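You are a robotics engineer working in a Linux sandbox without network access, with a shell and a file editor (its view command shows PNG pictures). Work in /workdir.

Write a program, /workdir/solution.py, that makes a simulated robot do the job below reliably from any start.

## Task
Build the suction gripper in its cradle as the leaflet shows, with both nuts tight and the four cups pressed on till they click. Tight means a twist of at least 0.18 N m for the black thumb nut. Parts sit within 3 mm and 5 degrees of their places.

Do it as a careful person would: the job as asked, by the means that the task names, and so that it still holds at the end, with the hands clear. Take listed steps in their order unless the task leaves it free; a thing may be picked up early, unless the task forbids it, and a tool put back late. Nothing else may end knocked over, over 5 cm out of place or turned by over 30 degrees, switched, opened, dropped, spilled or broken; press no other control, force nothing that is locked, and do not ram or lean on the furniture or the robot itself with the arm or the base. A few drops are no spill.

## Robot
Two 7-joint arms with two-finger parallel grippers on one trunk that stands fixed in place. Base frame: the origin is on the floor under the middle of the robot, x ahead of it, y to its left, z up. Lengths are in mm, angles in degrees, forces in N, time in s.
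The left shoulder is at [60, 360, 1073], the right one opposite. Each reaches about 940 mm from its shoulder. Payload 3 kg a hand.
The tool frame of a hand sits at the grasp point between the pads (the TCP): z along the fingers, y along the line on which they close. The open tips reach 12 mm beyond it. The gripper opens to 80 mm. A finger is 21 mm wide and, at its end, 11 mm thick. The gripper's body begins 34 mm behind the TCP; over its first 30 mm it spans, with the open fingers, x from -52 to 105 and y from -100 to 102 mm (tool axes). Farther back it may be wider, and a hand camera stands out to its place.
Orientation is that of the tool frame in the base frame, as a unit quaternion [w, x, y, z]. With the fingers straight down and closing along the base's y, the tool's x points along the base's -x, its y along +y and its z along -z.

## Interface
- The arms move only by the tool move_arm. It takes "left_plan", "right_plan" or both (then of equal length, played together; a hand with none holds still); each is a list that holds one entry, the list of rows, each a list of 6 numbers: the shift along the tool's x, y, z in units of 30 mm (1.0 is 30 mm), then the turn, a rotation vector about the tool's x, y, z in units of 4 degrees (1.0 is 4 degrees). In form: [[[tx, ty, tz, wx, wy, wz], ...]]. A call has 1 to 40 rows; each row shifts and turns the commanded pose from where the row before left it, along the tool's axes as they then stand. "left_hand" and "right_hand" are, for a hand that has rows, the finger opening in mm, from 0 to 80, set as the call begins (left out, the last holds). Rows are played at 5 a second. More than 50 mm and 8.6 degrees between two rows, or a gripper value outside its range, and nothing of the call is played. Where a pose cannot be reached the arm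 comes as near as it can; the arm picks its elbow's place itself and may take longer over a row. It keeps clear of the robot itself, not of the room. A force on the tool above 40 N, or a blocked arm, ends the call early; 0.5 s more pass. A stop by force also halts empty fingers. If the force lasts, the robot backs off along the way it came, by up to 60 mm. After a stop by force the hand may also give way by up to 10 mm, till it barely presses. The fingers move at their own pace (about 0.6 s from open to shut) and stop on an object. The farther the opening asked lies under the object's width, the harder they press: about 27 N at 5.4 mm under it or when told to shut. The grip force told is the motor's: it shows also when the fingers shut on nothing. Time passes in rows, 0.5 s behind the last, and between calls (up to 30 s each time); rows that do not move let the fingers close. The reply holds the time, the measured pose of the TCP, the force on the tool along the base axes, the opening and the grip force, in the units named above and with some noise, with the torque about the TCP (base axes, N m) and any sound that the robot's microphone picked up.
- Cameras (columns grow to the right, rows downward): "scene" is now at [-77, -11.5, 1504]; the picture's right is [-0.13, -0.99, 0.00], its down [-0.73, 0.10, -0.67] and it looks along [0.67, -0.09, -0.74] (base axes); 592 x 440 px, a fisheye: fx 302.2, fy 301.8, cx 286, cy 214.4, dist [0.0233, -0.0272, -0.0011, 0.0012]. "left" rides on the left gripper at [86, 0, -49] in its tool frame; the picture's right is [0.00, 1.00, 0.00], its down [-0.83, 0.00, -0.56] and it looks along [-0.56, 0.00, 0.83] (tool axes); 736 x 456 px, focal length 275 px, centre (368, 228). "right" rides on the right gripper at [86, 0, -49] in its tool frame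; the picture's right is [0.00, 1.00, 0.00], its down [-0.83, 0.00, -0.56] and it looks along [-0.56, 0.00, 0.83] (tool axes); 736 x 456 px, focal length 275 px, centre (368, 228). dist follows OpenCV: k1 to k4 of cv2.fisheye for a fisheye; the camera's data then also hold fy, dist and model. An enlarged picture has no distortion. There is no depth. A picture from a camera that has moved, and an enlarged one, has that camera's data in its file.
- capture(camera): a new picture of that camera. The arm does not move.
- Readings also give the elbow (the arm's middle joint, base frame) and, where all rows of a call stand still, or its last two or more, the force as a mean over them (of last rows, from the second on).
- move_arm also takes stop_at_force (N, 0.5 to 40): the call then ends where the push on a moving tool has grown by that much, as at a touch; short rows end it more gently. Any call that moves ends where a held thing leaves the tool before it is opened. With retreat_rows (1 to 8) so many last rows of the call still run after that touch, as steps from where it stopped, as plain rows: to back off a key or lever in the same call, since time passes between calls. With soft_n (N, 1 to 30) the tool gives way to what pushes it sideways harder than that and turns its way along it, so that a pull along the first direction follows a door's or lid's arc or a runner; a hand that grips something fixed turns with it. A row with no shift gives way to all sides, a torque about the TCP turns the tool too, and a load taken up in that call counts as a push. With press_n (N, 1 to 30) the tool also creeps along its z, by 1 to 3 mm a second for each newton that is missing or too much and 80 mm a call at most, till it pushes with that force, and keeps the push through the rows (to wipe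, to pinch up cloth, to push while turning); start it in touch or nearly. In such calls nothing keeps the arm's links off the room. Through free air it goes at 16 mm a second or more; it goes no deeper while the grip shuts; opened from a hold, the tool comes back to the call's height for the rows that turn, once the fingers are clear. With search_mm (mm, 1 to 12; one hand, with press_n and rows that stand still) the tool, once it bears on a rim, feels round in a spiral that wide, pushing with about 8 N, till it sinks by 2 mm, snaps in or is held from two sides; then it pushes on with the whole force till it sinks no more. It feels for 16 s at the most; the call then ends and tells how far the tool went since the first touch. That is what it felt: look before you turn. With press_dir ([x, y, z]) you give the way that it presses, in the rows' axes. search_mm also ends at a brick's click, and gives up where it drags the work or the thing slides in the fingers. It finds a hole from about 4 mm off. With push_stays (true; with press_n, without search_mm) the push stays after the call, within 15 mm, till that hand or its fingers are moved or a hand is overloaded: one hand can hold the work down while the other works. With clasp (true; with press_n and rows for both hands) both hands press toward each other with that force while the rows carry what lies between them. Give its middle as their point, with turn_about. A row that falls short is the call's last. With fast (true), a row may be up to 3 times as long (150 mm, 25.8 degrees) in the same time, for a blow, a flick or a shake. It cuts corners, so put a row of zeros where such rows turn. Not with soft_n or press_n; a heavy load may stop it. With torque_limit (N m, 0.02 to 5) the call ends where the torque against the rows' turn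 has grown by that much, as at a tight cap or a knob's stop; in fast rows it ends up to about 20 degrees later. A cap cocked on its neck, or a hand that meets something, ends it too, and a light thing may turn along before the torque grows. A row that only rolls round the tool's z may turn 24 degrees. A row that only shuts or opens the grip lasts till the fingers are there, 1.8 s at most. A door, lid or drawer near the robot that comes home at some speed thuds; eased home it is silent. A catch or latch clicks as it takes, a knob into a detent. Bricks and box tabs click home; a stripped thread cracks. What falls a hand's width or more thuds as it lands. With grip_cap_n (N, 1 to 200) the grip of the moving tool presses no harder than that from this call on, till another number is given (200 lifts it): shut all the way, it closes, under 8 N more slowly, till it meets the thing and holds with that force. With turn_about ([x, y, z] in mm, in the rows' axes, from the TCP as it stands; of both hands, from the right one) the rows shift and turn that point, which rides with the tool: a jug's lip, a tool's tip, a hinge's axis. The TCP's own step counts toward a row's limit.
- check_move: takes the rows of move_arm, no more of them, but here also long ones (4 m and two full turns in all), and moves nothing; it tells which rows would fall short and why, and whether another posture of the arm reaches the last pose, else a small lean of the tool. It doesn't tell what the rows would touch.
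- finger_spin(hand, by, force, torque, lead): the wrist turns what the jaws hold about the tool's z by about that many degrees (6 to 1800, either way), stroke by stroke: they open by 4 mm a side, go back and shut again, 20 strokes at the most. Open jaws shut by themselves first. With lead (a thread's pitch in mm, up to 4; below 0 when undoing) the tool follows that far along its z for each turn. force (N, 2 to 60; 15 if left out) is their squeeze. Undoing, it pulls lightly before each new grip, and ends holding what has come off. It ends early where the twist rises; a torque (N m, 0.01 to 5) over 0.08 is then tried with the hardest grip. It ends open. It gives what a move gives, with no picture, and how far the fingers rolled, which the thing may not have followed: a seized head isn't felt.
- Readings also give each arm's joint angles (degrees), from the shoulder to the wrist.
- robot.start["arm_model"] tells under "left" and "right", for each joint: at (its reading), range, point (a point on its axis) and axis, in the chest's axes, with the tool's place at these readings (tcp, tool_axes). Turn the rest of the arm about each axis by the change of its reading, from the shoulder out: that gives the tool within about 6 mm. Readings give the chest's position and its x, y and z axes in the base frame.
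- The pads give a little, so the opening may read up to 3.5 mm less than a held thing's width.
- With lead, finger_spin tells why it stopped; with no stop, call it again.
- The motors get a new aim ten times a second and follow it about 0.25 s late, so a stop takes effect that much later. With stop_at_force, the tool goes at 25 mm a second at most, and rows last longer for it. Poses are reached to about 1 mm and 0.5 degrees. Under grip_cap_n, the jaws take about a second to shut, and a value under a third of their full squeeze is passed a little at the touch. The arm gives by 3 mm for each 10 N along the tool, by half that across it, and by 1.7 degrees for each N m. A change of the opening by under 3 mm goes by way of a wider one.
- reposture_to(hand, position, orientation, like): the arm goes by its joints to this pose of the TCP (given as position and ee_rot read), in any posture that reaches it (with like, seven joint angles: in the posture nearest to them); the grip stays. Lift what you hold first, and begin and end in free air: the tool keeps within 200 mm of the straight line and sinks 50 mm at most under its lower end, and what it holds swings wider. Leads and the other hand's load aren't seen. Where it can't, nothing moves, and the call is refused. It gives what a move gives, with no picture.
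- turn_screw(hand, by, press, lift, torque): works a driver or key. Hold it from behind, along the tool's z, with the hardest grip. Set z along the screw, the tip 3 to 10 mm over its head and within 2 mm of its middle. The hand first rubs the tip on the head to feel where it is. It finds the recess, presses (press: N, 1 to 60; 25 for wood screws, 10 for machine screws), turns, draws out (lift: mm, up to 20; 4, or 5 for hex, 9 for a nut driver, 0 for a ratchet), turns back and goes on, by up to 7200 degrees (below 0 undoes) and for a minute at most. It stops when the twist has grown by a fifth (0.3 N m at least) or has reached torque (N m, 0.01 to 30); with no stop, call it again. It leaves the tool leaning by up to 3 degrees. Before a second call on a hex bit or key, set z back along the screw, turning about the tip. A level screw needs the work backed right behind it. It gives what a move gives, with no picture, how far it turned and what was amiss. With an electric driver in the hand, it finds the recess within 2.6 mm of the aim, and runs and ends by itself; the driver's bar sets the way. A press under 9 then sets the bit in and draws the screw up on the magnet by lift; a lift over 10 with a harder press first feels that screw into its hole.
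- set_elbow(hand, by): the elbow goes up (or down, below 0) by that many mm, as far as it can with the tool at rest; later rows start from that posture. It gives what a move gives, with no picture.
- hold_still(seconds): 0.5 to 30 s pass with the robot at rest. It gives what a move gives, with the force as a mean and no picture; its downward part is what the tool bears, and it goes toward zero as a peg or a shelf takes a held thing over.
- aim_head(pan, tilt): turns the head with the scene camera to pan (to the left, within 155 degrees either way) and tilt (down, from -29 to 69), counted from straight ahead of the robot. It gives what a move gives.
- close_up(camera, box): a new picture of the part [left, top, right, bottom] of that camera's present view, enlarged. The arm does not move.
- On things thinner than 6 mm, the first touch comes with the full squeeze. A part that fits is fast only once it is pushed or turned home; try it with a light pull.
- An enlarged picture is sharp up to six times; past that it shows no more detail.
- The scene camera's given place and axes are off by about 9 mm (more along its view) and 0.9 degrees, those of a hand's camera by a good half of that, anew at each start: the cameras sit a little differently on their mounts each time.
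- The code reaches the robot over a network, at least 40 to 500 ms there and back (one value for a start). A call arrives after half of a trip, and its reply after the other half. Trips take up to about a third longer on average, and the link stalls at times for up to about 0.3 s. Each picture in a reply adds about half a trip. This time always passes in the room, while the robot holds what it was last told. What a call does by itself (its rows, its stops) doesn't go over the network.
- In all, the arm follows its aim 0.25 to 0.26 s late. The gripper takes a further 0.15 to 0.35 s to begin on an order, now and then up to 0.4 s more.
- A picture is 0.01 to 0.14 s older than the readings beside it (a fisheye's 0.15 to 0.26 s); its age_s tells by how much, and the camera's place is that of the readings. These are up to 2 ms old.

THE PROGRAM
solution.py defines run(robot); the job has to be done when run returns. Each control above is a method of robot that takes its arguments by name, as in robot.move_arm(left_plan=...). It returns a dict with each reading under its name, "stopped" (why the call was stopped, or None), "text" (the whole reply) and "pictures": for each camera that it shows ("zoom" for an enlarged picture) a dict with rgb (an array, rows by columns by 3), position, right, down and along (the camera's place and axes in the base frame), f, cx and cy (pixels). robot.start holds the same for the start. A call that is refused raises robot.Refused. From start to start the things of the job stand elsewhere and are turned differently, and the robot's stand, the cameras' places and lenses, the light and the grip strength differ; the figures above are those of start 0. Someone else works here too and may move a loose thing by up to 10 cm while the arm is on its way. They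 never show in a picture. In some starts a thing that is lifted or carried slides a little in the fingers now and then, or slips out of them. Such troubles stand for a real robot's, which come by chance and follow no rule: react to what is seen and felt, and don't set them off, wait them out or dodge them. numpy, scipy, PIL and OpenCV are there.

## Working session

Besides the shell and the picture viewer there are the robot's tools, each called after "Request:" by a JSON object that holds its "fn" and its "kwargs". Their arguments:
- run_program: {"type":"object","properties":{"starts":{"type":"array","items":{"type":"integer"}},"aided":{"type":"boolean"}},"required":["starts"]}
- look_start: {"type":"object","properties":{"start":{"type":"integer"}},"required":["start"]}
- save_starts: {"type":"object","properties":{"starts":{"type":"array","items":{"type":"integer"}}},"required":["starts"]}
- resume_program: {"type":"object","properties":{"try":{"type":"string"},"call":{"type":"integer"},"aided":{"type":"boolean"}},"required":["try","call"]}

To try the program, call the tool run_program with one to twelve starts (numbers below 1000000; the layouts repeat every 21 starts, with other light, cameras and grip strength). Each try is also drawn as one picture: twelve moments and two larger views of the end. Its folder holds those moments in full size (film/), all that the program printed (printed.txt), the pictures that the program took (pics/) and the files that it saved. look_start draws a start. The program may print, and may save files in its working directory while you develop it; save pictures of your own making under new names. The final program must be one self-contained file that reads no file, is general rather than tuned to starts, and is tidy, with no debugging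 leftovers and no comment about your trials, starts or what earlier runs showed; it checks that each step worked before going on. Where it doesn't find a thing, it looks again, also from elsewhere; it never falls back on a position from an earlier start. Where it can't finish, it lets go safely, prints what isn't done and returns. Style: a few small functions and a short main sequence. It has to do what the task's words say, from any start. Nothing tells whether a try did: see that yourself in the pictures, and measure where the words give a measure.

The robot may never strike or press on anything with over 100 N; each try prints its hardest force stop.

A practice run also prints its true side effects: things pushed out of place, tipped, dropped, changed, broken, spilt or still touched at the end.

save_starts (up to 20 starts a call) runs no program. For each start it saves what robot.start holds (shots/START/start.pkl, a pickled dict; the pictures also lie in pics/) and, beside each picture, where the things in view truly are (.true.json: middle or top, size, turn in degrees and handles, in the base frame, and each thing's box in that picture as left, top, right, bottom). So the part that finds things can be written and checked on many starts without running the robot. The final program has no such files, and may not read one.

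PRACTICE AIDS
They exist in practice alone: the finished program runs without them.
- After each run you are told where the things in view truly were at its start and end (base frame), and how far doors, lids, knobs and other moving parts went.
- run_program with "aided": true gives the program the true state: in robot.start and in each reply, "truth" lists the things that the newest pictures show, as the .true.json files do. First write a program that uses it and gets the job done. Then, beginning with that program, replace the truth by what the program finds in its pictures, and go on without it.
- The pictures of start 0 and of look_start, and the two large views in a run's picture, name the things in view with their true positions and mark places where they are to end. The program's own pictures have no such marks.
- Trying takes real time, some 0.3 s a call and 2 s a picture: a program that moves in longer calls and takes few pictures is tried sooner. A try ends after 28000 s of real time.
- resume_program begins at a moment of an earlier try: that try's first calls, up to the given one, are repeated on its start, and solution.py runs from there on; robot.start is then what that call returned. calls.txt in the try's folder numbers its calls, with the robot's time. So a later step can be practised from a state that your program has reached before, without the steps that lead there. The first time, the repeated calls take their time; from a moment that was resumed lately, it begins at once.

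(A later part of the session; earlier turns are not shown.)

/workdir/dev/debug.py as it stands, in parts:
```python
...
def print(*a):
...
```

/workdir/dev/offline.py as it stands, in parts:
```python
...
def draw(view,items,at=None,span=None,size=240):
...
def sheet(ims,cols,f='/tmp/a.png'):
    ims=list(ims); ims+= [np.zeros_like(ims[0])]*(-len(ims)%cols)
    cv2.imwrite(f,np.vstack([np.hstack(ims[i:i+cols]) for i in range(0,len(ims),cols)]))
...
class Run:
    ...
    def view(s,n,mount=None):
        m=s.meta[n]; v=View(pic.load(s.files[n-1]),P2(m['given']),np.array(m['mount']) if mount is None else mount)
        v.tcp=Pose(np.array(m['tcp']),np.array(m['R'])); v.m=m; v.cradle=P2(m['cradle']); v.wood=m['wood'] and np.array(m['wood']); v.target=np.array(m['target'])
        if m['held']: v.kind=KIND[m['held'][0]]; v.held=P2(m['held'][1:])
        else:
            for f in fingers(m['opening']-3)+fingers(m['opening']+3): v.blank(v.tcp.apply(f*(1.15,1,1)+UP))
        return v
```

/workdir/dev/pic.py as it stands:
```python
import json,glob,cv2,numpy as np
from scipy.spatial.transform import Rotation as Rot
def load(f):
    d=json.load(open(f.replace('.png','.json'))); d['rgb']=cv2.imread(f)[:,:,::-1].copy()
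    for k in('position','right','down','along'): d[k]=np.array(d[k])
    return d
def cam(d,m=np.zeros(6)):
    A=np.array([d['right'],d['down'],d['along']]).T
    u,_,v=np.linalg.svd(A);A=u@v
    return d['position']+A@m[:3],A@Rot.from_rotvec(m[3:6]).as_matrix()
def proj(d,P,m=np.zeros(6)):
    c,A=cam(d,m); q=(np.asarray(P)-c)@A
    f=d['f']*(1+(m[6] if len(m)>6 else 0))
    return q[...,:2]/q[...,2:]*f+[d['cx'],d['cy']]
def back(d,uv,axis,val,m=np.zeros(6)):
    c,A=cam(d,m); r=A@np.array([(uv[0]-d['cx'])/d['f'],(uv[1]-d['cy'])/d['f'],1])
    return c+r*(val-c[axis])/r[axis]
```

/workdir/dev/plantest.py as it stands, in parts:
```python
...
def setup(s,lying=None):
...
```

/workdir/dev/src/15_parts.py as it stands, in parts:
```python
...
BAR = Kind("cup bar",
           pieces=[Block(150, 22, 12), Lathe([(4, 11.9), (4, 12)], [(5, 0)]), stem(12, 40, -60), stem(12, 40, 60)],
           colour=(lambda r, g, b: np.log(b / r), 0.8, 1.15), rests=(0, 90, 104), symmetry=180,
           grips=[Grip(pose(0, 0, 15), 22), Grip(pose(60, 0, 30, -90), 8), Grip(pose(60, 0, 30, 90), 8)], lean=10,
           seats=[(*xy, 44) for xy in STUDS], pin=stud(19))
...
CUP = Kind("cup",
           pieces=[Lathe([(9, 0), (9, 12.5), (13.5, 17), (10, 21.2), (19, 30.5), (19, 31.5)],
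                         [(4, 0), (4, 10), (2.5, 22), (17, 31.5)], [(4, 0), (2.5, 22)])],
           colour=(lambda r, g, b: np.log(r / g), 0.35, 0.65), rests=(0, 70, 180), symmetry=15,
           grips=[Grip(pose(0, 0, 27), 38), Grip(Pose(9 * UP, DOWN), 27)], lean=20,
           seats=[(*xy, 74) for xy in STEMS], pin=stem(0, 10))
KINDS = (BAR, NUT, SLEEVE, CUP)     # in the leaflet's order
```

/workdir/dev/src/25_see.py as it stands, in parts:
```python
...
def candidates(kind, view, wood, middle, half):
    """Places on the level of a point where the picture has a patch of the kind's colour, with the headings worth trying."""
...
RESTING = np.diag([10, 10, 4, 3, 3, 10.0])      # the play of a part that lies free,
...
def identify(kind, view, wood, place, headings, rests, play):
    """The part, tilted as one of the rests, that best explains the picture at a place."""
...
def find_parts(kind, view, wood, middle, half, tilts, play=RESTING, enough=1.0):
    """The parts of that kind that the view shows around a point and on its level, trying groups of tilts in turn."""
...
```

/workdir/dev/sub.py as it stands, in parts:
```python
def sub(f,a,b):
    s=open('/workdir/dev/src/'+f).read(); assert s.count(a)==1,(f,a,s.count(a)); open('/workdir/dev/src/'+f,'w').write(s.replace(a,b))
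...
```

```bash
cd /workdir; sed -E 's/\[w[0-9]+ r[0-9]+ u[0-9]+\] //; s/ c[0-9]+ / /' runs/023_start66/log.txt | grep -vE "felt|seat|unmoved|load|shut|spin|pulled|press|on_pin|grasp" | cut -c1-190 | head -90
```

```text
 178 p30 locate thumb nut 0.83 2 [ 620.41 -255.33  747.73] 0.31 T:nut 620,-255,748 t0
 195 p32 locate cup 0.81 2 [ 549.31 -228.16  755.43] 0.63 T:cup 549,-228,756 t0
 211 p34 locate cup 0.80 2 [ 903.42 -217.85  755.19] 1.13 T:cup 903,-218,756 t0
 236 p37 locate cup bar 0.63 3 [ 674.69 -162.96  759.18] 0.33 T:bar 674,-163,760 t0
 265 p39 locate cup 0.73 2 [560.14 -17.84 755.23] 0.29 T:cup 560,-18,756 t0
 287 p41 locate sleeve 0.83 2 [609.35 152.6  748.62] 179.50 T:eve 609,152,749 t0
 303 p43 locate thumb nut 0.84 2 [813.12 155.84 748.15] 0.42 T:nut 813,156,748 t0
 320 p45 locate sleeve 0.82 2 [586.64 261.96 748.47] 0.30 T:eve 587,262,749 t0
 337 p47 locate cup bar 0.73 2 [885.8  334.75 759.64] 1.03 T:bar 885,334,760 t0
 356 p49 locate sleeve 0.83 2 [655.58 335.15 748.3 ] 0.63 T:eve 655,335,749 t0
 377 p51 locate cup 0.78 2 [ 729.56 -279.82  763.43] 0.15 T:cup 729,-280,764 t0
 398 p53 locate sleeve 0.80 2 [605.3   93.38 747.3 ] 90.41 T:eve 605,93,747 t90
 409 p53 PLAN cup right [ 780. -392.] from 903,-217 t0 e80 lean29 roll-39 slack18 open56
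 415 p54 Trying again: the cup has been moved.
 443 p58 locate cup 0.70 2 [ 892.97 -250.2   754.7 ] 178.87 T:cup 892,-251,756 t180
 455 p58 PLAN cup bar left [780. 400.] from 885,334 t0 e63 lean9 roll41 slack8 open26
 477 p59 set down [780. 400. 740.] [ 1.44 -0.99 -0.23] 0.00 stopped
 492 p61 locate cup bar 0.70 2 [780.59 399.65 760.12] 0.11 T:bar 781,400,760 t0
 511 p61 PLAN cup right [ 780. -416.] from 892,-250 t178 e410 lean45 roll142 slack45 open45
 537 p62    ! stopped in row 14 (right hand): the held thing left the tool; the commanded pose is now the measured one
 537 p62 Trying again: the cup has left the fingers.
 554 p64 PLAN sleeve right [564.  88.] from 605,93 t89 e135 lean29 roll-81 slack150 open34
 584 p65    ! stopped in row 10 (right hand): the held thing left the tool; the commanded pose is now the measured one
 584 p65 Trying again: the sleeve has left the fingers.
 622 p69 locate sleeve 0.83 2 [570.3   92.03 746.99] 88.89 T:eve 570,92,747 t90
 622 p69 PLAN sleeve left [660. 208.] from 570,92 t88 e266 lean1 roll79 slack213 open34
 662 p70 set down [660. 208. 740.] [-0.69 -0.52  0.12] 90.00 stopped
 677 p72 locate sleeve 0.88 2 [659.67 208.14 747.35] 89.62 T:eve 659,208,747 t90
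 677 p72 PLAN sleeve left [636. 232.] from 659,208 t89 e160 lean30 roll-45 slack159 open34
 707 p73 set down [636. 232. 740.] [-0.2   0.64  0.27] 165.00 stopped
 722 p75 locate sleeve 0.80 2 [636.82 231.   748.45] 0.88 T:eve 637,231,749 t0
 722 p75 PLAN cup bar left (0,78,44) from 780,399 t0 e20 lean0 roll87 slack71 open40
 760 p78    ! stopped in row 31 (left hand): the held thing left the tool; the commanded pose is now the measured one
 760 p78 Trying again: the cup bar has left the fingers.
 811 p85 locate cup bar 0.64 3 [757.38 262.95 758.61] 89.25 T:bar 741,286,759 t90
 811 p85 PLAN cup bar left [780. 400.] from 757,262 t89 e179 lean29 roll2 slack41 open26
 842 p86 Trying again: the cup bar has left the fingers.
 881 p91 locate cup bar 0.62 3 [757.51 262.99 758.74] 88.74 T:bar 741,286,759 t90
 881 p91 PLAN cup bar left [780. 400.] from 757,262 t88 e167 lean28 roll2 slack42 open26
 916 p92 Trying again: the cup bar has left the fingers.
 946 p96 locate cup bar 0.78 2 [740.73 286.02 758.73] 90.70 T:bar 741,286,759 t90
 946 p96 PLAN cup bar left [660. 424.] from 740,286 t90 e170 lean30 roll-7 slack117 open26
 980 p97 set down [660. 424. 740.] [ 0.19 -0.54  0.82] 15.00 stopped
 995 p99 locate cup bar 0.77 2 [661.87 422.63 759.65] 0.23 T:bar 661,422,760 t0
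 995 p99 PLAN cup bar left (0,78,44) from 661,422 t0 e21 lean0 roll84 slack186 open40
1077 p105 PLAN cup bar right (0,-78,44) from 674,-162 t0 e22 lean0 roll-57 slack146 open40
1136 p111 PLAN thumb nut right (0,-78,56) from 620,-255 t0 e9 lean0 roll4 slack220 open45
1364 p117 PLAN thumb nut left (0,78,56) from 813,155 t0 e11 lean0 roll-29 slack14 open45
1590 p123 PLAN sleeve left (-60,78,56) from 636,230 t0 e6 lean0 roll-2 slack199 open34
1647 p129 PLAN sleeve left (60,78,56) from 586,261 t0 e10 lean0 roll-4 slack253 open34
1708 p135 PLAN sleeve left (-60,-78,56) from 655,335 t0 e16 lean0 roll2 slack194 open34
1780 p141 PLAN sleeve right (60,-78,56) from 609,152 t0 e23 lean0 roll2 slack42 open34
1853 p147 PLAN cup left (-60,-78,74) from 560,-17 t0 e5 lean0 roll7 slack167 open56
1891 p151    ! heard: snap
1917 p153 PLAN cup right (60,-78,74) from 729,-279 t0 e9 lean0 roll-6 slack121 open56
1958 p157    ! heard: snap
1978 p159 PLAN cup right (-60,78,74) from 549,-228 t0 e13 lean0 roll0 slack284 open56
2025 p163   pushed [-0.46 -0.21  1.44] [2.00 -0.70 3.70]
2027 p163    ! heard: snap
2044 p165 RESURVEY []
2129 p183 RESURVEY []
2220 p201 Not finished: no cup was found within reach.
```

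```bash
cd /workdir; sed -E 's/\[w[0-9]+ r[0-9]+ u[0-9]+\] //' runs/023_start66/log.txt | sed -n '16,62p' | cut -c1-190; cat dev/offline.py; python3 - <<'E'
import json
for l in open('runs/023_start66/views.jsonl'):
    m=json.loads(l)
    t=[x for x in (m['truth'] or []) if 'cup' in x['name'] and 'bar' not in x['name'] and abs(x['centre'][0]-731)<15 and abs(x['centre'][1]+330)<15]
    if t: print(m['n'], m['hand'], [round(v) for v in m['target']], t[0]['centre'], t[0]['tilt'])
E
```

```text
 443 c123 p58 locate cup 0.70 2 [ 892.97 -250.2   754.7 ] 178.87 T:cup 892,-251,756 t180
 455 c124 p58 PLAN cup bar left [780. 400.] from 885,334 t0 e63 lean9 roll41 slack8 open26
 461 c126 p59 unmoved 0.76 [-0.8  -0.54 -0.35] T:bar 885,334,760 t0
 466 c128 p59 grasp [-0.36 -2.23 -0.71] None
 467 c129 p59 shut 7.30 29.10 [-0.80 0.70 0.20]
 477 c131 p59 set down [780. 400. 740.] [ 1.44 -0.99 -0.23] 0.00 stopped
 492 c137 p61 locate cup bar 0.70 2 [780.59 399.65 760.12] 0.11 T:bar 781,400,760 t0
 511 c138 p61 PLAN cup right [ 780. -416.] from 892,-250 t178 e410 lean45 roll142 slack45 open45
 519 c140 p62 unmoved 0.88 [-0.43 -0.11  0.07] T:cup 892,-251,756 t180
 524 c142 p62 grasp [-0.41 -1.   -0.89] None
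 526 c143 p62 shut 25.00 28.90 [-0.10 0.40 0.30]
 537 c145 p62    ! stopped in row 14 (right hand): the held thing left the tool; the commanded pose is now the measured one
 537 c145 p62 Trying again: the cup has left the fingers.
 554 c151 p64 PLAN sleeve right [564.  88.] from 605,93 t89 e135 lean29 roll-81 slack150 open34
 574 c153 p65 unmoved 0.78 [-0.28 -0.47 -0.66] T:eve 605,93,747 t90
 579 c155 p65 grasp [-1.37  1.86  0.23] None
 581 c156 p65 shut 13.80 28.80 [0.80 -0.20 -0.80]
 584 c157 p65    ! stopped in row 10 (right hand): the held thing left the tool; the commanded pose is now the measured one
 584 c157 p65 Trying again: the sleeve has left the fingers.
 622 c168 p69 locate sleeve 0.83 2 [570.3   92.03 746.99] 88.89 T:eve 570,92,747 t90
 622 c168 p69 PLAN sleeve left [660. 208.] from 570,92 t88 e266 lean1 roll79 slack213 open34
 645 c170 p70 unmoved 0.88 [-0.24 -0.34 -0.32] T:eve 570,92,747 t90
 649 c172 p70 grasp [-1.42  0.37 -1.67] None
 651 c173 p70 shut 14.00 28.80 [-0.40 -0.10 -0.40]
 662 c175 p70 set down [660. 208. 740.] [-0.69 -0.52  0.12] 90.00 stopped
 677 c181 p72 locate sleeve 0.88 2 [659.67 208.14 747.35] 89.62 T:eve 659,208,747 t90
 677 c181 p72 PLAN sleeve left [636. 232.] from 659,208 t89 e160 lean30 roll-45 slack159 open34
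 692 c183 p73 unmoved 0.80 [-0.08  0.2  -0.47] T:eve 659,208,747 t90
 696 c185 p73 grasp [-0.16 -2.56 -0.52] None
 698 c186 p73 shut 13.90 29.10 [0.00 -0.20 0.00]
 707 c188 p73 set down [636. 232. 740.] [-0.2   0.64  0.27] 165.00 stopped
 722 c194 p75 locate sleeve 0.80 2 [636.82 231.   748.45] 0.88 T:eve 637,231,749 t0
 722 c194 p75 PLAN cup bar left (0,78,44) from 780,399 t0 e20 lean0 roll87 slack71 open40
 738 c198 p77 seat 0.81 [ 0.22  0.02 -0.07]
 747 c200 p78 unmoved 0.77 [-0.24 -0.44  0.19] T:bar 781,400,760 t0
 752 c202 p78 grasp [-0.04  0.03  0.7 ] None
 753 c203 p78 shut 21.10 28.80 [0.40 -0.90 0.70]
 760 c204 p78    ! stopped in row 31 (left hand): the held thing left the tool; the commanded pose is now the measured one
 760 c204 p78 Trying again: the cup bar has left the fingers.
 787 c214 p82 on_pin cup bar 0.20 [-1.23 78.47 44.48] 0.30 0.23 T:eam 714,12,775 t0
 811 c220 p85 locate cup bar 0.64 3 [757.38 262.95 758.61] 89.25 T:bar 741,286,759 t90
 811 c220 p85 PLAN cup bar left [780. 400.] from 757,262 t89 e179 lean29 roll2 slack41 open26
 835 c222 p86 unmoved 0.70 [-0.16  0.56  0.34] T:bar 741,286,759 t90
 840 c224 p86 grasp [-0.92  1.5   1.24] None
 842 c225 p86 Trying again: the cup bar has left the fingers.
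 881 c237 p91 locate cup bar 0.62 3 [757.51 262.99 758.74] 88.74 T:bar 741,286,759 t90
 881 c237 p91 PLAN cup bar left [780. 400.] from 757,262 t88 e167 lean28 roll2 slack42 open26
import sys,glob,json,time; sys.path.insert(0,'/workdir/dev')
import pic
exec(''.join(open(f).read() for f in sorted(glob.glob('/workdir/dev/src/*.py'))))
np.set_printoptions(precision=2,suppress=True,linewidth=170)
def draw(view,items,at=None,span=None,size=240):
    im=np.nan_to_num(view.image).astype(np.uint8)[:,:,::-1].copy()
    sc=1; o=np.zeros(2)
    if at is not None:
        h=span/2*view.f/np.linalg.norm(at-view.camera.p); c=view.pixels(at); sc=size/2/h; o=c-h
        im=cv2.warpAffine(im,np.array([[sc,0,-o[0]*sc],[0,sc,-o[1]*sc]]),(size,size))
    for kind,where,txt in items:
        P,_,_=kind.outline(where,view); uv=(view.pixels(P)-o)*sc
        for u in uv: cv2.circle(im,(int(u[0]*8),int(u[1]*8)),5,(0,255,0),-1,shift=3)
        cv2.putText(im,txt,(2,12) if at is not None else tuple(uv.mean(0).astype(int)),0,.4,(255,0,255),1)
    return im
def sheet(ims,cols,f='/tmp/a.png'):
    ims=list(ims); ims+= [np.zeros_like(ims[0])]*(-len(ims)%cols)
    cv2.imwrite(f,np.vstack([np.hstack(ims[i:i+cols]) for i in range(0,len(ims),cols)]))
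import pickle
KN={'bar':BAR,'nut':NUT,'sleeve':SLEEVE,'cup':CUP}
KIND={k.name:k for k in KINDS}
def P2(x): return x and Pose(*map(np.array,x))
class Run:
    def __init__(s,name):
        s.d='/workdir/runs/'+name
        s.meta={m['n']:m for m in map(json.loads,open(s.d+'/views.jsonl'))}
        s.files=sorted(glob.glob(s.d+'/pics/*zoom.png'),key=lambda f:int(f.split('/')[-1].split('_')[0]))
    def view(s,n,mount=None):
        m=s.meta[n]; v=View(pic.load(s.files[n-1]),P2(m['given']),np.array(m['mount']) if mount is None else mount)
        v.tcp=Pose(np.array(m['tcp']),np.array(m['R'])); v.m=m; v.cradle=P2(m['cradle']); v.wood=m['wood'] and np.array(m['wood']); v.target=np.array(m['target'])
        if m['held']: v.kind=KIND[m['held'][0]]; v.held=P2(m['held'][1:])
        else:
            for f in fingers(m['opening']-3)+fingers(m['opening']+3): v.blank(v.tcp.apply(f*(1.15,1,1)+UP))
        return v
63 right [780, -426, 740] [731.0, -330.0, 759.0] 89
64 right [780, -426, 740] [731.0, -330.0, 759.0] 89
65 right [605, 93, 748] [731.0, -330.0, 759.0] 89
66 right [596, 96, 740] [731.0, -330.0, 759.0] 89
67 right [596, 96, 740] [731.0, -330.0, 759.0] 89
68 left [568, 89, 750] [731.0, -330.0, 759.0] 89
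69 left [568, 89, 750] [731.0, -330.0, 759.0] 89
70 left [570, 92, 748] [731.0, -330.0, 759.0] 89
71 left [660, 208, 748] [731.0, -330.0, 759.0] 89
72 left [660, 208, 748] [731.0, -330.0, 759.0] 89
73 left [660, 208, 748] [731.0, -330.0, 759.0] 89
74 left [636, 232, 749] [731.0, -330.0, 759.0] 89
75 left [636, 232, 749] [731.0, -330.0, 759.0] 89
76 left [714, 90, 793] [731.0, -330.0, 759.0] 89
77 left [714, 90, 793] [731.0, -330.0, 759.0] 89
78 left [781, 400, 760] [731.0, -330.0, 759.0] 89
79 left [746, 236, 740] [731.0, -330.0, 759.0] 89
80 left [746, 236, 740] [731.0, -330.0, 759.0] 89
81 left [714, 90, 804] [731.0, -330.0, 759.0] 89
82 left [714, 90, 804] [731.0, -330.0, 759.0] 89
83 left [747, 290, 757] [731.0, -330.0, 759.0] 89
84 left [747, 290, 757] [731.0, -330.0, 759.0] 89
85 left [747, 290, 757] [731.0, -330.0, 759.0] 89
86 left [757, 263, 759] [731.0, -330.0, 759.0] 89
87 left [717, 218, 740] [731.0, -330.0, 759.0] 89
88 left [717, 218, 740] [731.0, -330.0, 759.0] 89
89 left [748, 290, 755] [731.0, -330.0, 759.0] 89
90 left [748, 290, 755] [731.0, -330.0, 759.0] 89
91 left [748, 290, 755] [731.0, -330.0, 759.0] 89
92 left [758, 263, 760] [731.0, -330.0, 759.0] 89
93 left [717, 216, 740] [731.0, -330.0, 759.0] 89
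94 left [717, 216, 740] [731.0, -330.0, 759.0] 89
95 left [763, 266, 756] [731.0, -330.0, 759.0] 89
96 left [763, 266, 756] [731.0, -330.0, 759.0] 89
97 left [741, 286, 759] [731.0, -330.0, 759.0] 89
98 left [660, 424, 760] [731.0, -330.0, 759.0] 89
99 left [660, 424, 760] [731.0, -330.0, 759.0] 89
100 left [714, 90, 793] [731.0, -330.0, 759.0] 89
101 left [714, 90, 793] [731.0, -330.0, 759.0] 89
102 left [662, 423, 760] [731.0, -330.0, 759.0] 89
103 left [714, 90, 837] [731.0, -330.0, 759.0] 89
104 left [714, 90, 804] [731.0, -330.0, 759.0] 89
105 left [714, 90, 804] [731.0, -330.0, 759.0] 89
106 right [714, -66, 793] [731.0, -330.0, 759.0] 89
107 right [714, -66, 793] [731.0, -330.0, 759.0] 89
108 right [675, -163, 760] [731.0, -330.0, 759.0] 89
109 right [713, -66, 837] [731.0, -330.0, 759.0] 89
110 right [714, -66, 804] [731.0, -330.0, 759.0] 89
111 right [714, -66, 804] [731.0, -330.0, 759.0] 89
112 right [714, -66, 799] [731.0, -330.0, 759.0] 89
113 right [714, -66, 799] [731.0, -330.0, 759.0] 89
114 right [620, -255, 748] [731.0, -330.0, 759.0] 89
115 right [716, -66, 826] [731.0, -330.0, 759.0] 89
116 right [715, -66, 804] [731.0, -330.0, 759.0] 89
117 right [715, -66, 804] [731.0, -330.0, 759.0] 89
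118 left [714, 90, 799] [731.0, -330.0, 759.0] 89
119 left [714, 90, 799] [731.0, -330.0, 759.0] 89
120 left [813, 156, 748] [731.0, -330.0, 759.0] 89
121 left [714, 90, 825] [731.0, -330.0, 759.0] 89
122 left [714, 90, 804] [731.0, -330.0, 759.0] 89
123 left [714, 90, 804] [731.0, -330.0, 759.0] 89
124 left [654, 90, 810] [731.0, -330.0, 759.0] 89
125 left [654, 90, 810] [731.0, -330.0, 759.0] 89
126 left [637, 231, 749] [731.0, -330.0, 759.0] 89
127 left [654, 89, 848] [731.0, -330.0, 759.0] 89
128 left [655, 90, 805] [731.0, -330.0, 759.0] 89
129 left [655, 90, 805] [731.0, -330.0, 759.0] 89
130 left [774, 91, 810] [731.0, -330.0, 759.0] 89
131 left [774, 91, 810] [731.0, -330.0, 759.0] 89
132 left [587, 262, 749] [731.0, -330.0, 759.0] 89
133 left [775, 92, 847] [731.0, -330.0, 759.0] 89
134 left [775, 90, 805] [731.0, -330.0, 759.0] 89
135 left [775, 90, 805] [731.0, -330.0, 759.0] 89
136 left [654, -66, 810] [731.0, -330.0, 759.0] 89
137 left [654, -66, 810] [731.0, -330.0, 759.0] 89
138 left [656, 335, 749] [731.0, -330.0, 759.0] 89
139 left [654, -66, 845] [731.0, -330.0, 759.0] 89
140 left [654, -65, 805] [731.0, -330.0, 759.0] 89
141 left [654, -65, 805] [731.0, -330.0, 759.0] 89
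142 right [774, -65, 810] [731.0, -330.0, 759.0] 89
143 right [774, -65, 810] [731.0, -330.0, 759.0] 89
144 right [609, 153, 749] [731.0, -330.0, 759.0] 89
145 right [774, -65, 845] [731.0, -330.0, 759.0] 89
146 right [775, -66, 805] [731.0, -330.0, 759.0] 89
147 right [775, -66, 805] [731.0, -330.0, 759.0] 89
148 left [654, -66, 819] [731.0, -330.0, 759.0] 89
149 left [654, -66, 819] [731.0, -330.0, 759.0] 89
150 left [560, -18, 756] [731.0, -330.0, 759.0] 89
151 left [654, -65, 854] [731.0, -330.0, 759.0] 89
152 left [655, -66, 830] [731.0, -330.0, 759.0] 89
153 left [655, -66, 830] [731.0, -330.0, 759.0] 89
154 right [774, -65, 819] [731.0, -330.0, 759.0] 89
155 right [774, -65, 819] [731.0, -330.0, 759.0] 89
156 right [730, -280, 764] [731.0, -330.0, 759.0] 89
157 right [775, -67, 853] [731.0, -330.0, 759.0] 89
158 right [775, -66, 829] [731.0, -330.0, 759.0] 89
159 right [775, -66, 829] [731.0, -330.0, 759.0] 89
160 right [654, 90, 819] [731.0, -330.0, 759.0] 89
161 right [654, 90, 819] [731.0, -330.0, 759.0] 89
162 right [549, -228, 756] [731.0, -330.0, 759.0] 89
163 right [653, 90, 854] [731.0, -330.0, 759.0] 89
164 right [654, 90, 829] [731.0, -330.0, 759.0] 89
165 right [654, 90, 829] [731.0, -330.0, 759.0] 89
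166 left [594, 102, 740] [731.0, -330.0, 759.0] 89
167 left [593, 292, 740] [731.0, -330.0, 759.0] 89
168 left [592, 482, 740] [731.0, -330.0, 759.0] 89
169 left [732, 482, 740] [731.0, -330.0, 759.0] 89
170 left [733, 292, 740] [731.0, -330.0, 759.0] 89
171 left [734, 102, 740] [731.0, -330.0, 759.0] 89
172 left [874, 103, 740] [731.0, -330.0, 759.0] 89
173 left [873, 293, 740] [731.0, -330.0, 759.0] 89
174 left [872, 483, 740] [731.0, -330.0, 759.0] 89
175 right [594, -78, 740] [731.0, -330.0, 759.0] 89
176 right [595, -268, 740] [731.0, -330.0, 759.0] 89
177 right [595, -458, 740] [731.0, -330.0, 759.0] 89
178 right [735, -458, 740] [731.0, -330.0, 759.0] 89
179 right [735, -268, 740] [731.0, -330.0, 759.0] 89
180 right [734, -78, 740] [731.0, -330.0, 759.0] 89
181 right [874, -77, 740] [731.0, -330.0, 759.0] 89
182 right [875, -267, 740] [731.0, -330.0, 759.0] 89
183 right [875, -457, 740] [731.0, -330.0, 759.0] 89
184 left [594, 102, 740] [731.0, -330.0, 759.0] 89
185 left [593, 292, 740] [731.0, -330.0, 759.0] 89
186 left [592, 482, 740] [731.0, -330.0, 759.0] 89
187 left [732, 482, 740] [731.0, -330.0, 759.0] 89
188 left [733, 292, 740] [731.0, -330.0, 759.0] 89
189 left [734, 102, 740] [731.0, -330.0, 759.0] 89
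190 left [874, 103, 740] [731.0, -330.0, 759.0] 89
191 left [873, 293, 740] [731.0, -330.0, 759.0] 89
192 left [872, 483, 740] [731.0, -330.0, 759.0] 89
193 right [594, -78, 740] [731.0, -330.0, 759.0] 89
194 right [595, -268, 740] [731.0, -330.0, 759.0] 89
195 right [595, -458, 740] [731.0, -330.0, 759.0] 89
196 right [735, -458, 740] [731.0, -330.0, 759.0] 89
197 right [735, -268, 740] [731.0, -330.0, 759.0] 89
198 right [734, -78, 740] [731.0, -330.0, 759.0] 89
199 right [874, -77, 740] [731.0, -330.0, 759.0] 89
200 right [875, -267, 740] [731.0, -330.0, 759.0] 89
201 right [875, -457, 740] [731.0, -330.0, 759.0] 89
```

```bash
cd /workdir; cat > /tmp/v.py <<'E'
exec(open('/workdir/dev/offline.py').read())
r=Run('023_start66')
at=np.array([731,-330,759.])
ims=[]
for n in (63,64,156,178,179,196,197,200):
    v=r.view(n); ims.append(draw(v,[],at,130,300))
sheet(ims,4)
for n in (63,64,178,179,196,197):
    v=r.view(n)
    t=v.target
    for place,h in candidates(CUP,v,v.wood,t,110):
        if np.linalg.norm(np.array(place)-at[:2])<40:
            print(n,place,[(round(p.score,2),p.middle.round(),round(p.tilt)) for p in [identify(CUP,v,v.wood,(*place,742),h,rs,RESTING) for rs in ((0,),(70,180),(90,))]])
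E
OMP_NUM_THREADS=1 python3 /tmp/v.py
```

```text
63 [ 731.32 -334.78] [(np.float64(0.19), array([ 728., -336.,  758.]), 0), (np.float64(0.15), array([ 731., -334.,  756.]), 70), (np.float64(0.57), array([ 729., -331.,  761.]), 90)]
64 [ 727.32 -332.78] [(np.float64(0.01), array([ 718., -315.,  758.]), 0), (np.float64(0.12), array([ 732., -336.,  756.]), 69), (np.float64(0.45), array([ 733., -332.,  761.]), 91)]
178 [ 730.74 -338.2 ] [(np.float64(0.07), array([ 722., -356.,  758.]), 0), (np.float64(0.13), array([ 736., -341.,  756.]), 70), (np.float64(0.43), array([ 729., -332.,  760.]), 91)]
179 [ 732.18 -334.2 ] [(np.float64(0.07), array([ 732., -324.,  758.]), 1), (np.float64(0.11), array([ 734., -335.,  756.]), 70), (np.float64(0.25), array([ 728., -332.,  761.]), 90)]
197 [ 730.18 -334.2 ] [(np.float64(0.07), array([ 745., -335.,  757.]), 1), (np.float64(0.18), array([ 729., -330.,  756.]), 71), (np.float64(0.33), array([ 734., -331.,  760.]), 89)]
```

View /tmp/a.png

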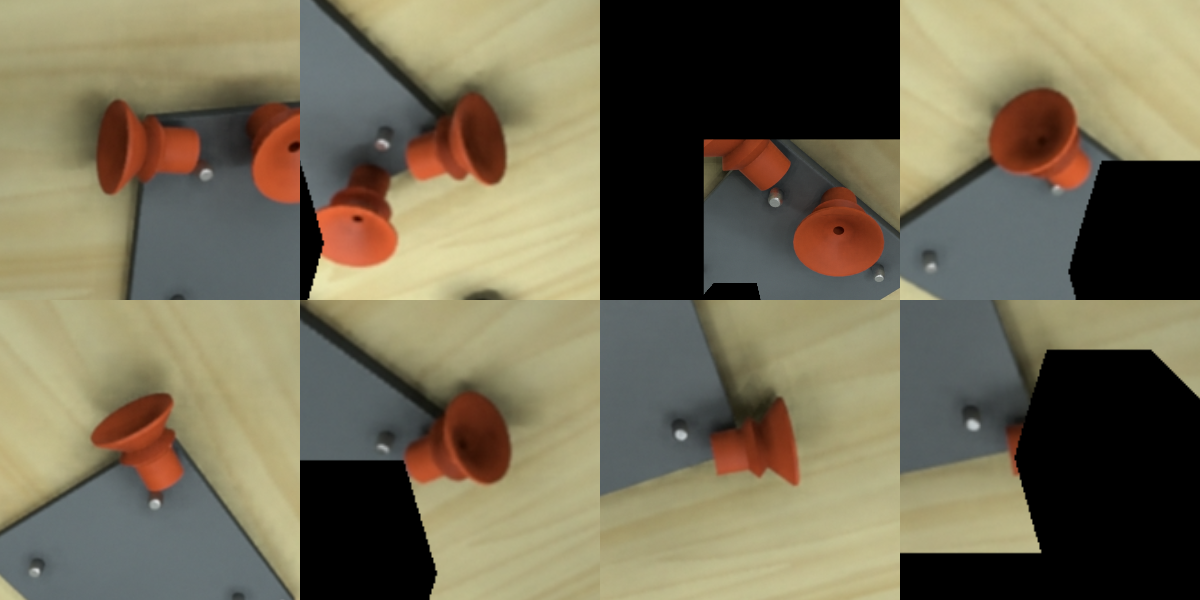

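```bash
cd /workdir; cat > /tmp/v.py <<'E'
exec(open('/workdir/dev/offline.py').read())
r=Run('023_start66')
at=np.array([741,286,759.])
ims=[]
for n in (79,80,83,84,85,95,96,86):
    v=r.view(n); 
    ps=list(find_parts(BAR,v,v.wood,np.array([747,290,740.]),10,[[x] for x in BAR.rests]))
    print(n,[(round(float(p.score),2),p.middle.round().tolist(),round(p.tilt)) for p in ps], [(np.round(c).tolist(),round(h[0])) for c,h in candidates(BAR,v,v.wood,np.array([747,290,740.]),10)])
    ps.sort(key=lambda p:-p.score)
    ims.append(draw(v,[(BAR,p.pose,'%d %.2f'%(n,p.score)) for p in ps[:1]],at,260,380))
sheet(ims,4)
E
OMP_NUM_THREADS=1 python3 /tmp/v.py
```

```text
79 [(0.28, [748.0, 270.0, 760.0], 2), (0.56, [747.0, 289.0, 755.0], 91), (0.38, [756.0, 289.0, 747.0], 103)] [([764.0, 279.0], 35)]
80 [(0.34, [750.0, 280.0, 762.0], 1), (0.62, [738.0, 285.0, 756.0], 90), (0.59, [747.0, 265.0, 747.0], 108)] [([738.0, 273.0], 35)]
83 [(0.32, [749.0, 269.0, 762.0], 1), (0.59, [760.0, 263.0, 757.0], 89), (0.45, [753.0, 285.0, 746.0], 100)] [([762.0, 275.0], 35)]
84 [(0.45, [746.0, 278.0, 763.0], 1), (0.48, [744.0, 273.0, 753.0], 89), (0.29, [737.0, 280.0, 751.0], 103)] [([736.0, 267.0], 35)]
85 [(0.29, [758.0, 269.0, 761.0], 1), (0.6, [758.0, 263.0, 757.0], 89), (0.36, [758.0, 263.0, 752.0], 105)] [([749.0, 264.0], 35)]
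95 [(0.34, [748.0, 269.0, 758.0], 2), (0.59, [745.0, 288.0, 756.0], 91), (0.44, [749.0, 286.0, 749.0], 102)] [([761.0, 277.0], 35)]
96 [(0.36, [749.0, 275.0, 761.0], 1), (0.62, [736.0, 283.0, 756.0], 91), (0.62, [754.0, 266.0, 750.0], 102)] [([736.0, 271.0], 35)]
86 [(0.37, [752.0, 268.0, 761.0], 1), (0.57, [759.0, 265.0, 758.0], 90), (0.63, [745.0, 285.0, 754.0], 102)] [([759.0, 278.0], 35)]
```

View /tmp/a.png

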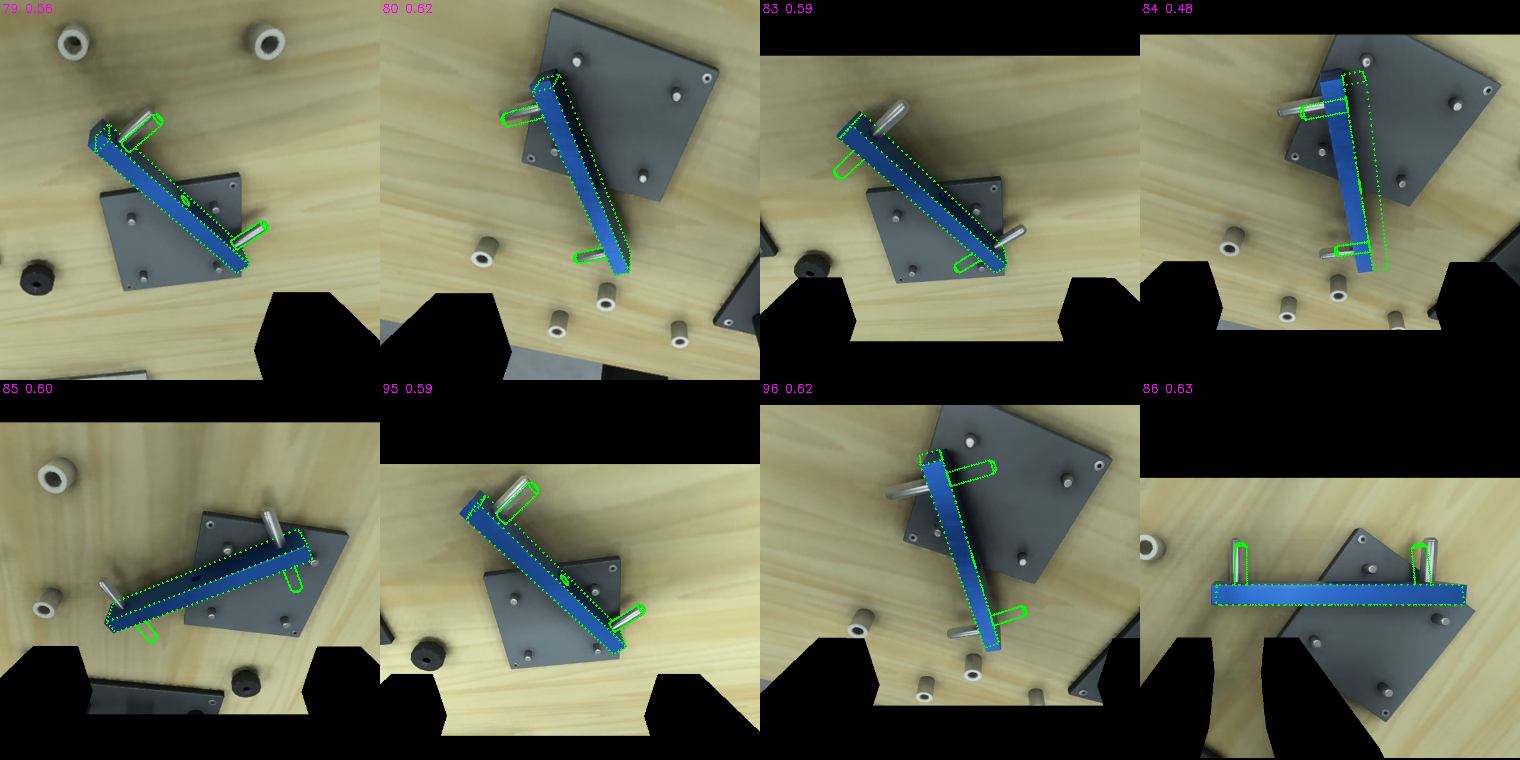

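```bash
cd /workdir; cat dev/sub.py; python3 - <<'E'
import sys; sys.path.insert(0,'dev')
from sub import sub
sub('25_see','''                yield (x, y), [angle + 90 * (a < b) + flip for flip in (0, 180)]
''','''                yield from (((x, y), [angle + 90 * (a < b) + flip]) for flip in (0, 180))
''')
E
for f in runs/02[0-3]_*/log.txt; do grep -B2 -A3 "has been moved" $f | grep -E "PLAN|locate" | head -2 | sed -E 's/\[w[0-9]+ r[0-9]+ u[0-9]+\] //; s/ c[0-9]+ p[0-9]+//' | cut -c1-100 | sed "s|^|${f:5:11} |"; done
```

```text
def sub(f,a,b):
    s=open('/workdir/dev/src/'+f).read(); assert s.count(a)==1,(f,a,s.count(a)); open('/workdir/dev/src/'+f,'w').write(s.replace(a,b))
def between(f,a,z,b):
    s=open('/workdir/dev/src/'+f).read(); i=s.index(a); j=s.index(z,i) if z else len(s); open('/workdir/dev/src/'+f,'w').write(s[:i]+b+s[j:])
021_start10  338 PLAN cup right [ 732. -416.] from 919,-225 t0 e82 lean29 roll-38 slack4 open56
021_start10  369 locate cup 0.92 2 [ 881.47 -180.26  754.86] 0.18 T:cup 881,-180,756 t0
021_start2/  396 locate cup bar 0.75 2 [ 613.13 -279.47  760.1 ] 0.82 T:bar 613,-279,760 t0
021_start2/  396 PLAN cup bar right (0,-78,44) from 613,-279 t0 e13 lean0 roll-55 slack231 open40
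022_start44 1216 locate sleeve 0.85 2 [601.72 109.32 748.31] 0.49 T:eve 602,110,749 t0
022_start44 1226 PLAN sleeve right (60,-78,56) from 601,109 t0 e12 lean0 roll4 slack76 open34
022_start50 1257 locate sleeve 0.90 2 [562.3   69.24 748.32] 0.72 T:eve 562,69,749 t0
022_start50 1268 PLAN sleeve right (60,-78,56) from 562,69 t0 e13 lean0 roll19 slack131 open34
022_start55 1279 locate sleeve 0.88 2 [723.6  408.17 748.62] 0.65 T:eve 724,408,749 t0
022_start55 1279 PLAN sleeve left (60,78,56) from 780,401 t0 e21 lean0 roll-3 slack71 open34
023_start56 1412 locate cup 0.84 2 [ 668.48 -320.75  756.11] 179.84 T:cup 668,-321,756 t180
023_start56 1412 PLAN cup right [ 636. -368.] from 668,-320 t179 e399 lean45 roll-3 slack50 open45
023_start58 1237 locate cup 0.86 2 [804.69 -54.15 755.84] 179.84 T:cup 805,-54,756 t180
023_start58 1237 PLAN cup right [ 612. -200.] from 804,-54 t179 e429 lean29 roll-7 slack51 open45
023_start60  371 PLAN cup right [ 780. -368.] from 921,-286 t0 e83 lean29 roll-34 slack9 open56
023_start60  404 locate cup 0.81 2 [ 986.48 -259.36  752.6 ] 70.21 T:cup 986,-259,753 t70
023_start64  770 locate thumb nut 0.81 2 [ 622.76 -304.33  748.56] 0.32 T:nut 623,-305,748 t0
023_start64  770 PLAN thumb nut right (0,-78,56) from 622,-304 t0 e13 lean0 roll-5 slack225 open45
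023_start66  409 PLAN cup right [ 780. -392.] from 903,-217 t0 e80 lean29 roll-39 slack18 open56
023_start66  443 locate cup 0.70 2 [ 892.97 -250.2   754.7 ] 178.87 T:cup 892,-251,756 t180
023_start67  553 locate cup bar 0.65 3 [ 607.52 -221.28  759.23] 0.45 T:bar 608,-221,760 t0
023_start67  553 PLAN cup bar right (0,-78,44) from 607,-221 t0 e14 lean0 roll-62 slack225 open40Traceback (most recent call last):
  File "<stdin>", line 3, in <module>
  File "/workdir/dev/sub.py", line 2, in sub
    s=open('/workdir/dev/src/'+f).read(); assert s.count(a)==1,(f,a,s.count(a)); open('/workdir/dev/src/'+f,'w').write(s.replace(a,b))
      ~~~~^^^^^^^^^^^^^^^^^^^^^^^
FileNotFoundError: [Errno 2] No such file or directory: '/workdir/dev/src/25_see'
```

```bash
cd /workdir; python3 - <<'E'
import sys; sys.path.insert(0,'dev')
from sub import sub
sub('25_see.py','''                yield (x, y), [angle + 90 * (a < b) + flip for flip in (0, 180)]
''','''                yield from (((x, y), [angle + 90 * (a < b) + flip]) for flip in (0, 180))
''')
E
ls shots/0 shots/0/pics; cat dev/plantest.py; python3 - <<'E'
import json,glob,numpy as np
rng=np.random.default_rng(0)
res=[]
for s in range(20):
    t=json.load(open(glob.glob(f'/workdir/shots/{s}/pics/*scene.true.json')[0]))
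    if s==0: print(str(t)[:600])
E
```

```text
shots/0:
pics
start.pkl

shots/0/pics:
000_left.json
000_left.png
000_left.true.json
000_right.json
000_right.png
000_right.true.json
000_scene.json
000_scene.png
000_scene.true.json
exec(open('/workdir/dev/offline.py').read())
class Rob: pass
def layout(s):
    T={}
    for f in glob.glob(f'/workdir/shots/{s}/pics/*.true.json'):
        for t in json.load(open(f))['things']: T[(t['name'],tuple(t['centre']))]=t
    return list(T.values())
def setup(s,lying=None):
    r=Rob(); r.start=pickle.load(open(f'/workdir/shots/{s}/start.pkl','rb'))
    T=layout(s); b=Bench()
    beam=[t for t in T if 'beam' in t['name']]
    c=beam[0]['centre'] if beam else {0:(714,-129),18:(749,47)}[s]
    b.cradle=pose(c[0],c[1],TABLE)
    l=b.cradle.inverse().apply(b.SPOTS); x,y=l[...,0],l[...,1]
    b.bare=(b.SPOTS[...,0]>520)&(abs(y)<650)&(x<450)&~((abs(x)<88)&(abs(y)<119))&~((x>260)&(abs(y)<220))&~((abs(x-85)<52)&(abs(y-260)<52))&~((abs(x-72)<64)&(abs(y+285)<64))
    for t in T:
        n=t['name'].split()[-1]
        if n in KN:
            k=KN[n]; tl=t['tilt'] if t['tilt']>15 else 0
            R=turn('z',t['yaw']+90*(k is BAR) if lying is None or not tl else lying)@turn('x',tl)
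            b.loose.append(Part(k,k.resting(R,*t['centre'][:2],748 if t['foot_top_z'][0]>745 else 740)))
    hands=[Hand(r,b,n) for n in('left','right')]
    for h in hands: h.cradle=b.cradle
    return b,hands
def lean(R): return tilt(-R[:,2])
def sim(s,lying=None,shake=None):
    b,hands=setup(s,lying); out=[]; t0=time.time()
    import os
    f=f'/tmp/bench_017_start{s}.pkl'
    if os.path.exists(f): b.bare=pickle.load(open(f,'rb'))[2]
    if shake: shake(b)
    for k in KINDS:
        seats=list(k.seats); n=0
        while seats and n<12:
            n+=1
            p=best_plan(hands,k,seats)
            if not p: out.append(f'NOPLAN {k.name} {[((q.middle-b.cradle.p).round(),round(q.tilt)) for q in b.loose if q.kind is k]}'); break
            g=b.ground(p.part); b.loose.remove(p.part); c=p.part.kind.name.split()[-1][0]+p.hand.name[0].upper()+'%.0f'%lean(p.hold.tool.R)+'!'*(p.hold.opening<p.hold.width+GAP)
            if p.seat:
                seats.remove(p.seat); b.mounted.append(Part(k,b.cradle@pose(*p.seat))); out.append(c)
            else:
                e,t=onto_spot(p.hand,p.hold,p.spot,g); 
                b.loose.append(Part(p.part.kind,p.part.kind.released(t)))
                out.append(f'[{c}w{p.hold.width} s{p.hand.slack(*p.hold.tool):.0f} {p.part.middle[0]:.0f},{p.part.middle[1]:.0f}>{lean((t@p.hold.held.inverse()).R):.0f}/{tilt(t.R[:,2]):.0f} @{p.spot[0]:.0f},{p.spot[1]:.0f}]')
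        if n==12 and seats: out.append('LOOP'); break
    print(s,'%.0fs'%(time.time()-t0),' '.join(out),flush=True)
def mover(seed):
    rng=np.random.default_rng(seed)
    def f(b):
        for _ in range(200):
            q=b.loose[rng.integers(len(b.loose))]
            if q.kind is BAR: continue
            a=rng.uniform(0,360); xy=q.middle[:2]+rng.uniform(40,100)*turn('z',a)[:2,0]
            rest=180 if rng.random()<.6 else rng.choice(q.kind.rests[1:])
            new=Part(q.kind,settled(q.kind,q.kind.resting(turn('z',rng.uniform(0,360))@turn('x',rest),*xy,740)))
            g=b.ground(q)
            if b.within(new.middle) and g.room[b.cells(new.points)].min()>3:
                b.forget(q); b.loose.append(new); print('  moved',q.kind.name,rest,xy.round(),'r%.0f'%np.hypot(xy[0]-60,abs(xy[1])-360),flush=True); return
    return f
if __name__=='__main__':
    for s in map(int,sys.argv[1:]): sim(s%20,shake=mover(s) if s>=20 else None)
{'time_s': 0.0, 'things': [{'name': 'cup bar', 'centre': [674.0, 289.0, 760.0], 'size': [22.0, 150.0, 40.0], 'yaw': -48.0, 'tilt': 0, 'foot_top_z': [740.0, 780.0], 'box': [159, 196, 186, 225]}, {'name': 'white sleeve', 'centre': [596.0, 99.0, 749.0], 'size': [16.0, 16.0, 18.0], 'yaw': -114.0, 'tilt': 0, 'foot_top_z': [740.0, 758.0]}, {'name': 'white sleeve', 'centre': [561.0, -239.0, 749.0], 'size': [16.0, 16.0, 18.0], 'yaw': -101.0, 'tilt': 0, 'foot_top_z': [740.0, 758.0]}, {'name': 'cup bar', 'centre': [660.0, -579.0, 760.0], 'size': [22.0, 150.0, 40.0], 'yaw': 169.0, 'tilt': 0, 'foot_top_z'
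```

```bash
cd /workdir; cat > /tmp/p.py <<'E'
src=open('/workdir/dev/plantest.py').read().split("if __name__")[0]
exec(src)
rng=np.random.default_rng(0)
rows=[]
for s in range(20):
    b,h=setup(s)
    for q in b.loose:
        a=rng.uniform(0,2*np.pi,400); d=rng.uniform(30,100,400)
        x=q.middle[0]+d*np.cos(a); y=q.middle[1]+d*np.sin(a)
        r=np.hypot(x-60,abs(y)-360)
        rows.append((s,q.kind.name,np.hypot(q.middle[0]-60,abs(q.middle[1])-360),[(r>R).mean() for R in (880,890,905,920)], (x<b.cradle.p[0]-195).mean()))
P=np.array([r[3] for r in rows]); print(len(rows),P.mean(0), np.mean([r[4] for r in rows]))
for k in KINDS: print(k.name,np.sum([r[3] for r in rows if r[1]==k.name],0)/len(rows))
print(np.sort([r[2] for r in rows])[-50:].round())
E
OMP_NUM_THREADS=1 python3 /tmp/p.py
```

```text
240 [0.05 0.04 0.02 0.01] 0.03405208333333333
cup bar [0. 0. 0. 0.]
thumb nut [0. 0. 0. 0.]
sleeve [0.02 0.01 0.01 0.01]
cup [0.03 0.02 0.01 0.01]
[781. 783. 786. 787. 789. 789. 793. 793. 796. 799. 802. 804. 810. 810. 810. 811. 812. 817. 818. 824. 825. 827. 829. 830. 831. 831. 836. 837. 840. 840. 843. 845. 846.
 851. 855. 855. 857. 857. 859. 864. 865. 867. 868. 869. 869. 871. 875. 885. 887. 888.]
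```

```bash
cd /workdir; cat dev/loctest.py; cat dev/surveytest.py; cat dev/exp/chaos.py
```

```text
# replay every locate of some runs offline: dev/loctest.py kindword RUN...
exec(open('/workdir/dev/offline.py').read())
import re
class Rob: pass
for r in sys.argv[2:]:
    R_=Run(r)
    for l in open(R_.d+'/log.txt'):
        m=re.search(r' p(\d+) .*locate (cup bar|thumb nut|sleeve|cup) ([\d.]+) (\d)',l)
        if not m or sys.argv[1] not in (m[2].split()[-1],'all'): continue
        n,k,c=int(m[1]),KIND[m[2]],int(m[4]); views=[R_.view(i) for i in range(n-c+1,n+1)]; v=views[0]
        part=Part(k,k.resting(np.eye(3),*v.target[:2],TABLE)); t0=time.time()
        h=Rob(); h.wood=v.wood; h.bench=Bench(); h.bench.cradle=v.cradle; res=[measure(h,part,views,[[x]],RESTING) for x in k.rests]
        print(r[4:],n,m[3],'|',' '.join('%.2f@%.0f'%(s,w.apply(k.points)[:,2].min()-TABLE) if w else '-' for s,w in res),'|',l[l.find('T:'):].strip(),'%.1fs'%(time.time()-t0),flush=True)
exec(open('/workdir/dev/offline.py').read())
def surveyviews(r):
    return [r.view(n) for n in list(range(6,15))+list(range(20,29))]
def things(V):
    T={}
    for v in V:
        for t in v.m['truth'] or []:
            n=t['name'].split()[-1]
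            if n in KN and not any(k[0]==n and np.linalg.norm(np.subtract(k[1],t['centre']))<5 for k in T): T[(n,tuple(t['centre']))]=t
    return T
class FakeHand:
    def __init__(s,b,v): s.bench,s.v,s.wood,s.cradle=b,v,v.wood,v.cradle
    def look(s,*a,**k): return s.v
def replay(name):
    r=Run(name); V=surveyviews(r); b=Bench()
    for v in V:
        b.cradle=v.cradle; scan(FakeHand(b,v),v.target)
    return b,V
if __name__=='__main__':
  log=lambda *a:0
  for name in sys.argv[1:]:
    t0=time.time(); b,V=replay(name); T=things(V); out=[]; used=set(); sc=[]
    for (n,c),t in T.items():
        p=min(b.loose,key=lambda p:np.linalg.norm((p.middle-c)[:2])); d=np.linalg.norm((p.middle-c)[:2])
        ok=d<8 and p.kind is KN[n] and abs(p.tilt-t['tilt'])<20
        if d<20: used.add(id(p))
        if ok: sc.append(f'{n[0]}{p.score*100:.0f}')
        else: out.append(f'MISS {n} {np.round(c).astype(int)} t{t["tilt"]:.0f}'+(f' (as {p.kind.name[-3:]} d{d:.0f} t{p.tilt:.0f} {p.score:.2f})' if d<20 else ''))
    out+=[f'FALSE {p.kind.name[-3:]} {b.cradle.inverse().apply(p.middle).round().astype(int)} t{p.tilt:.0f} {p.score:.2f}' for p in b.loose if id(p) not in used]
    print(name[4:],len(T),'%.0fs'%(time.time()-t0),' '.join(sorted(sc)),'\n     ','; '.join(out),flush=True)
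    pickle.dump((b.cradle.p,b.cradle.R,b.bare,[(p.kind.name,*p.pose,p.score) for p in b.loose]),open(f'/tmp/bench_{name}.pkl','wb'))


_rng = np.random.default_rng()
_travel, _play = Hand.travel, Hand.play
_chaos = dict(armed=False, n=0)
LIMIT = 3600


def _trav(self, goal, **o):
    _chaos["armed"] = bool(self.load) and np.linalg.norm(goal.p - self.pose.p) > 70 and _rng.random() < 0.4 and _chaos["n"] < 7
    try:
        return _travel(self, goal, **o)
    finally:
        _chaos["armed"] = False


def _pl(self, rows, opening=None, **o):
    if _chaos["armed"]:
        _chaos["armed"] = False
        _chaos["n"] += 1
        k = _rng.integers(3, len(rows) - 2)
        _play(self, rows[:k])
        log("CHAOS drop", self.load.kind.name, k, len(rows), self.cradle.inverse().apply((self.pose @ self.load.held).p))
        _play(self, [STILL] * 2, opening=min(80, self.reading("opening") + 8))
    return _play(self, rows, opening, **o)


Hand.travel, Hand.play = _trav, _pl
```

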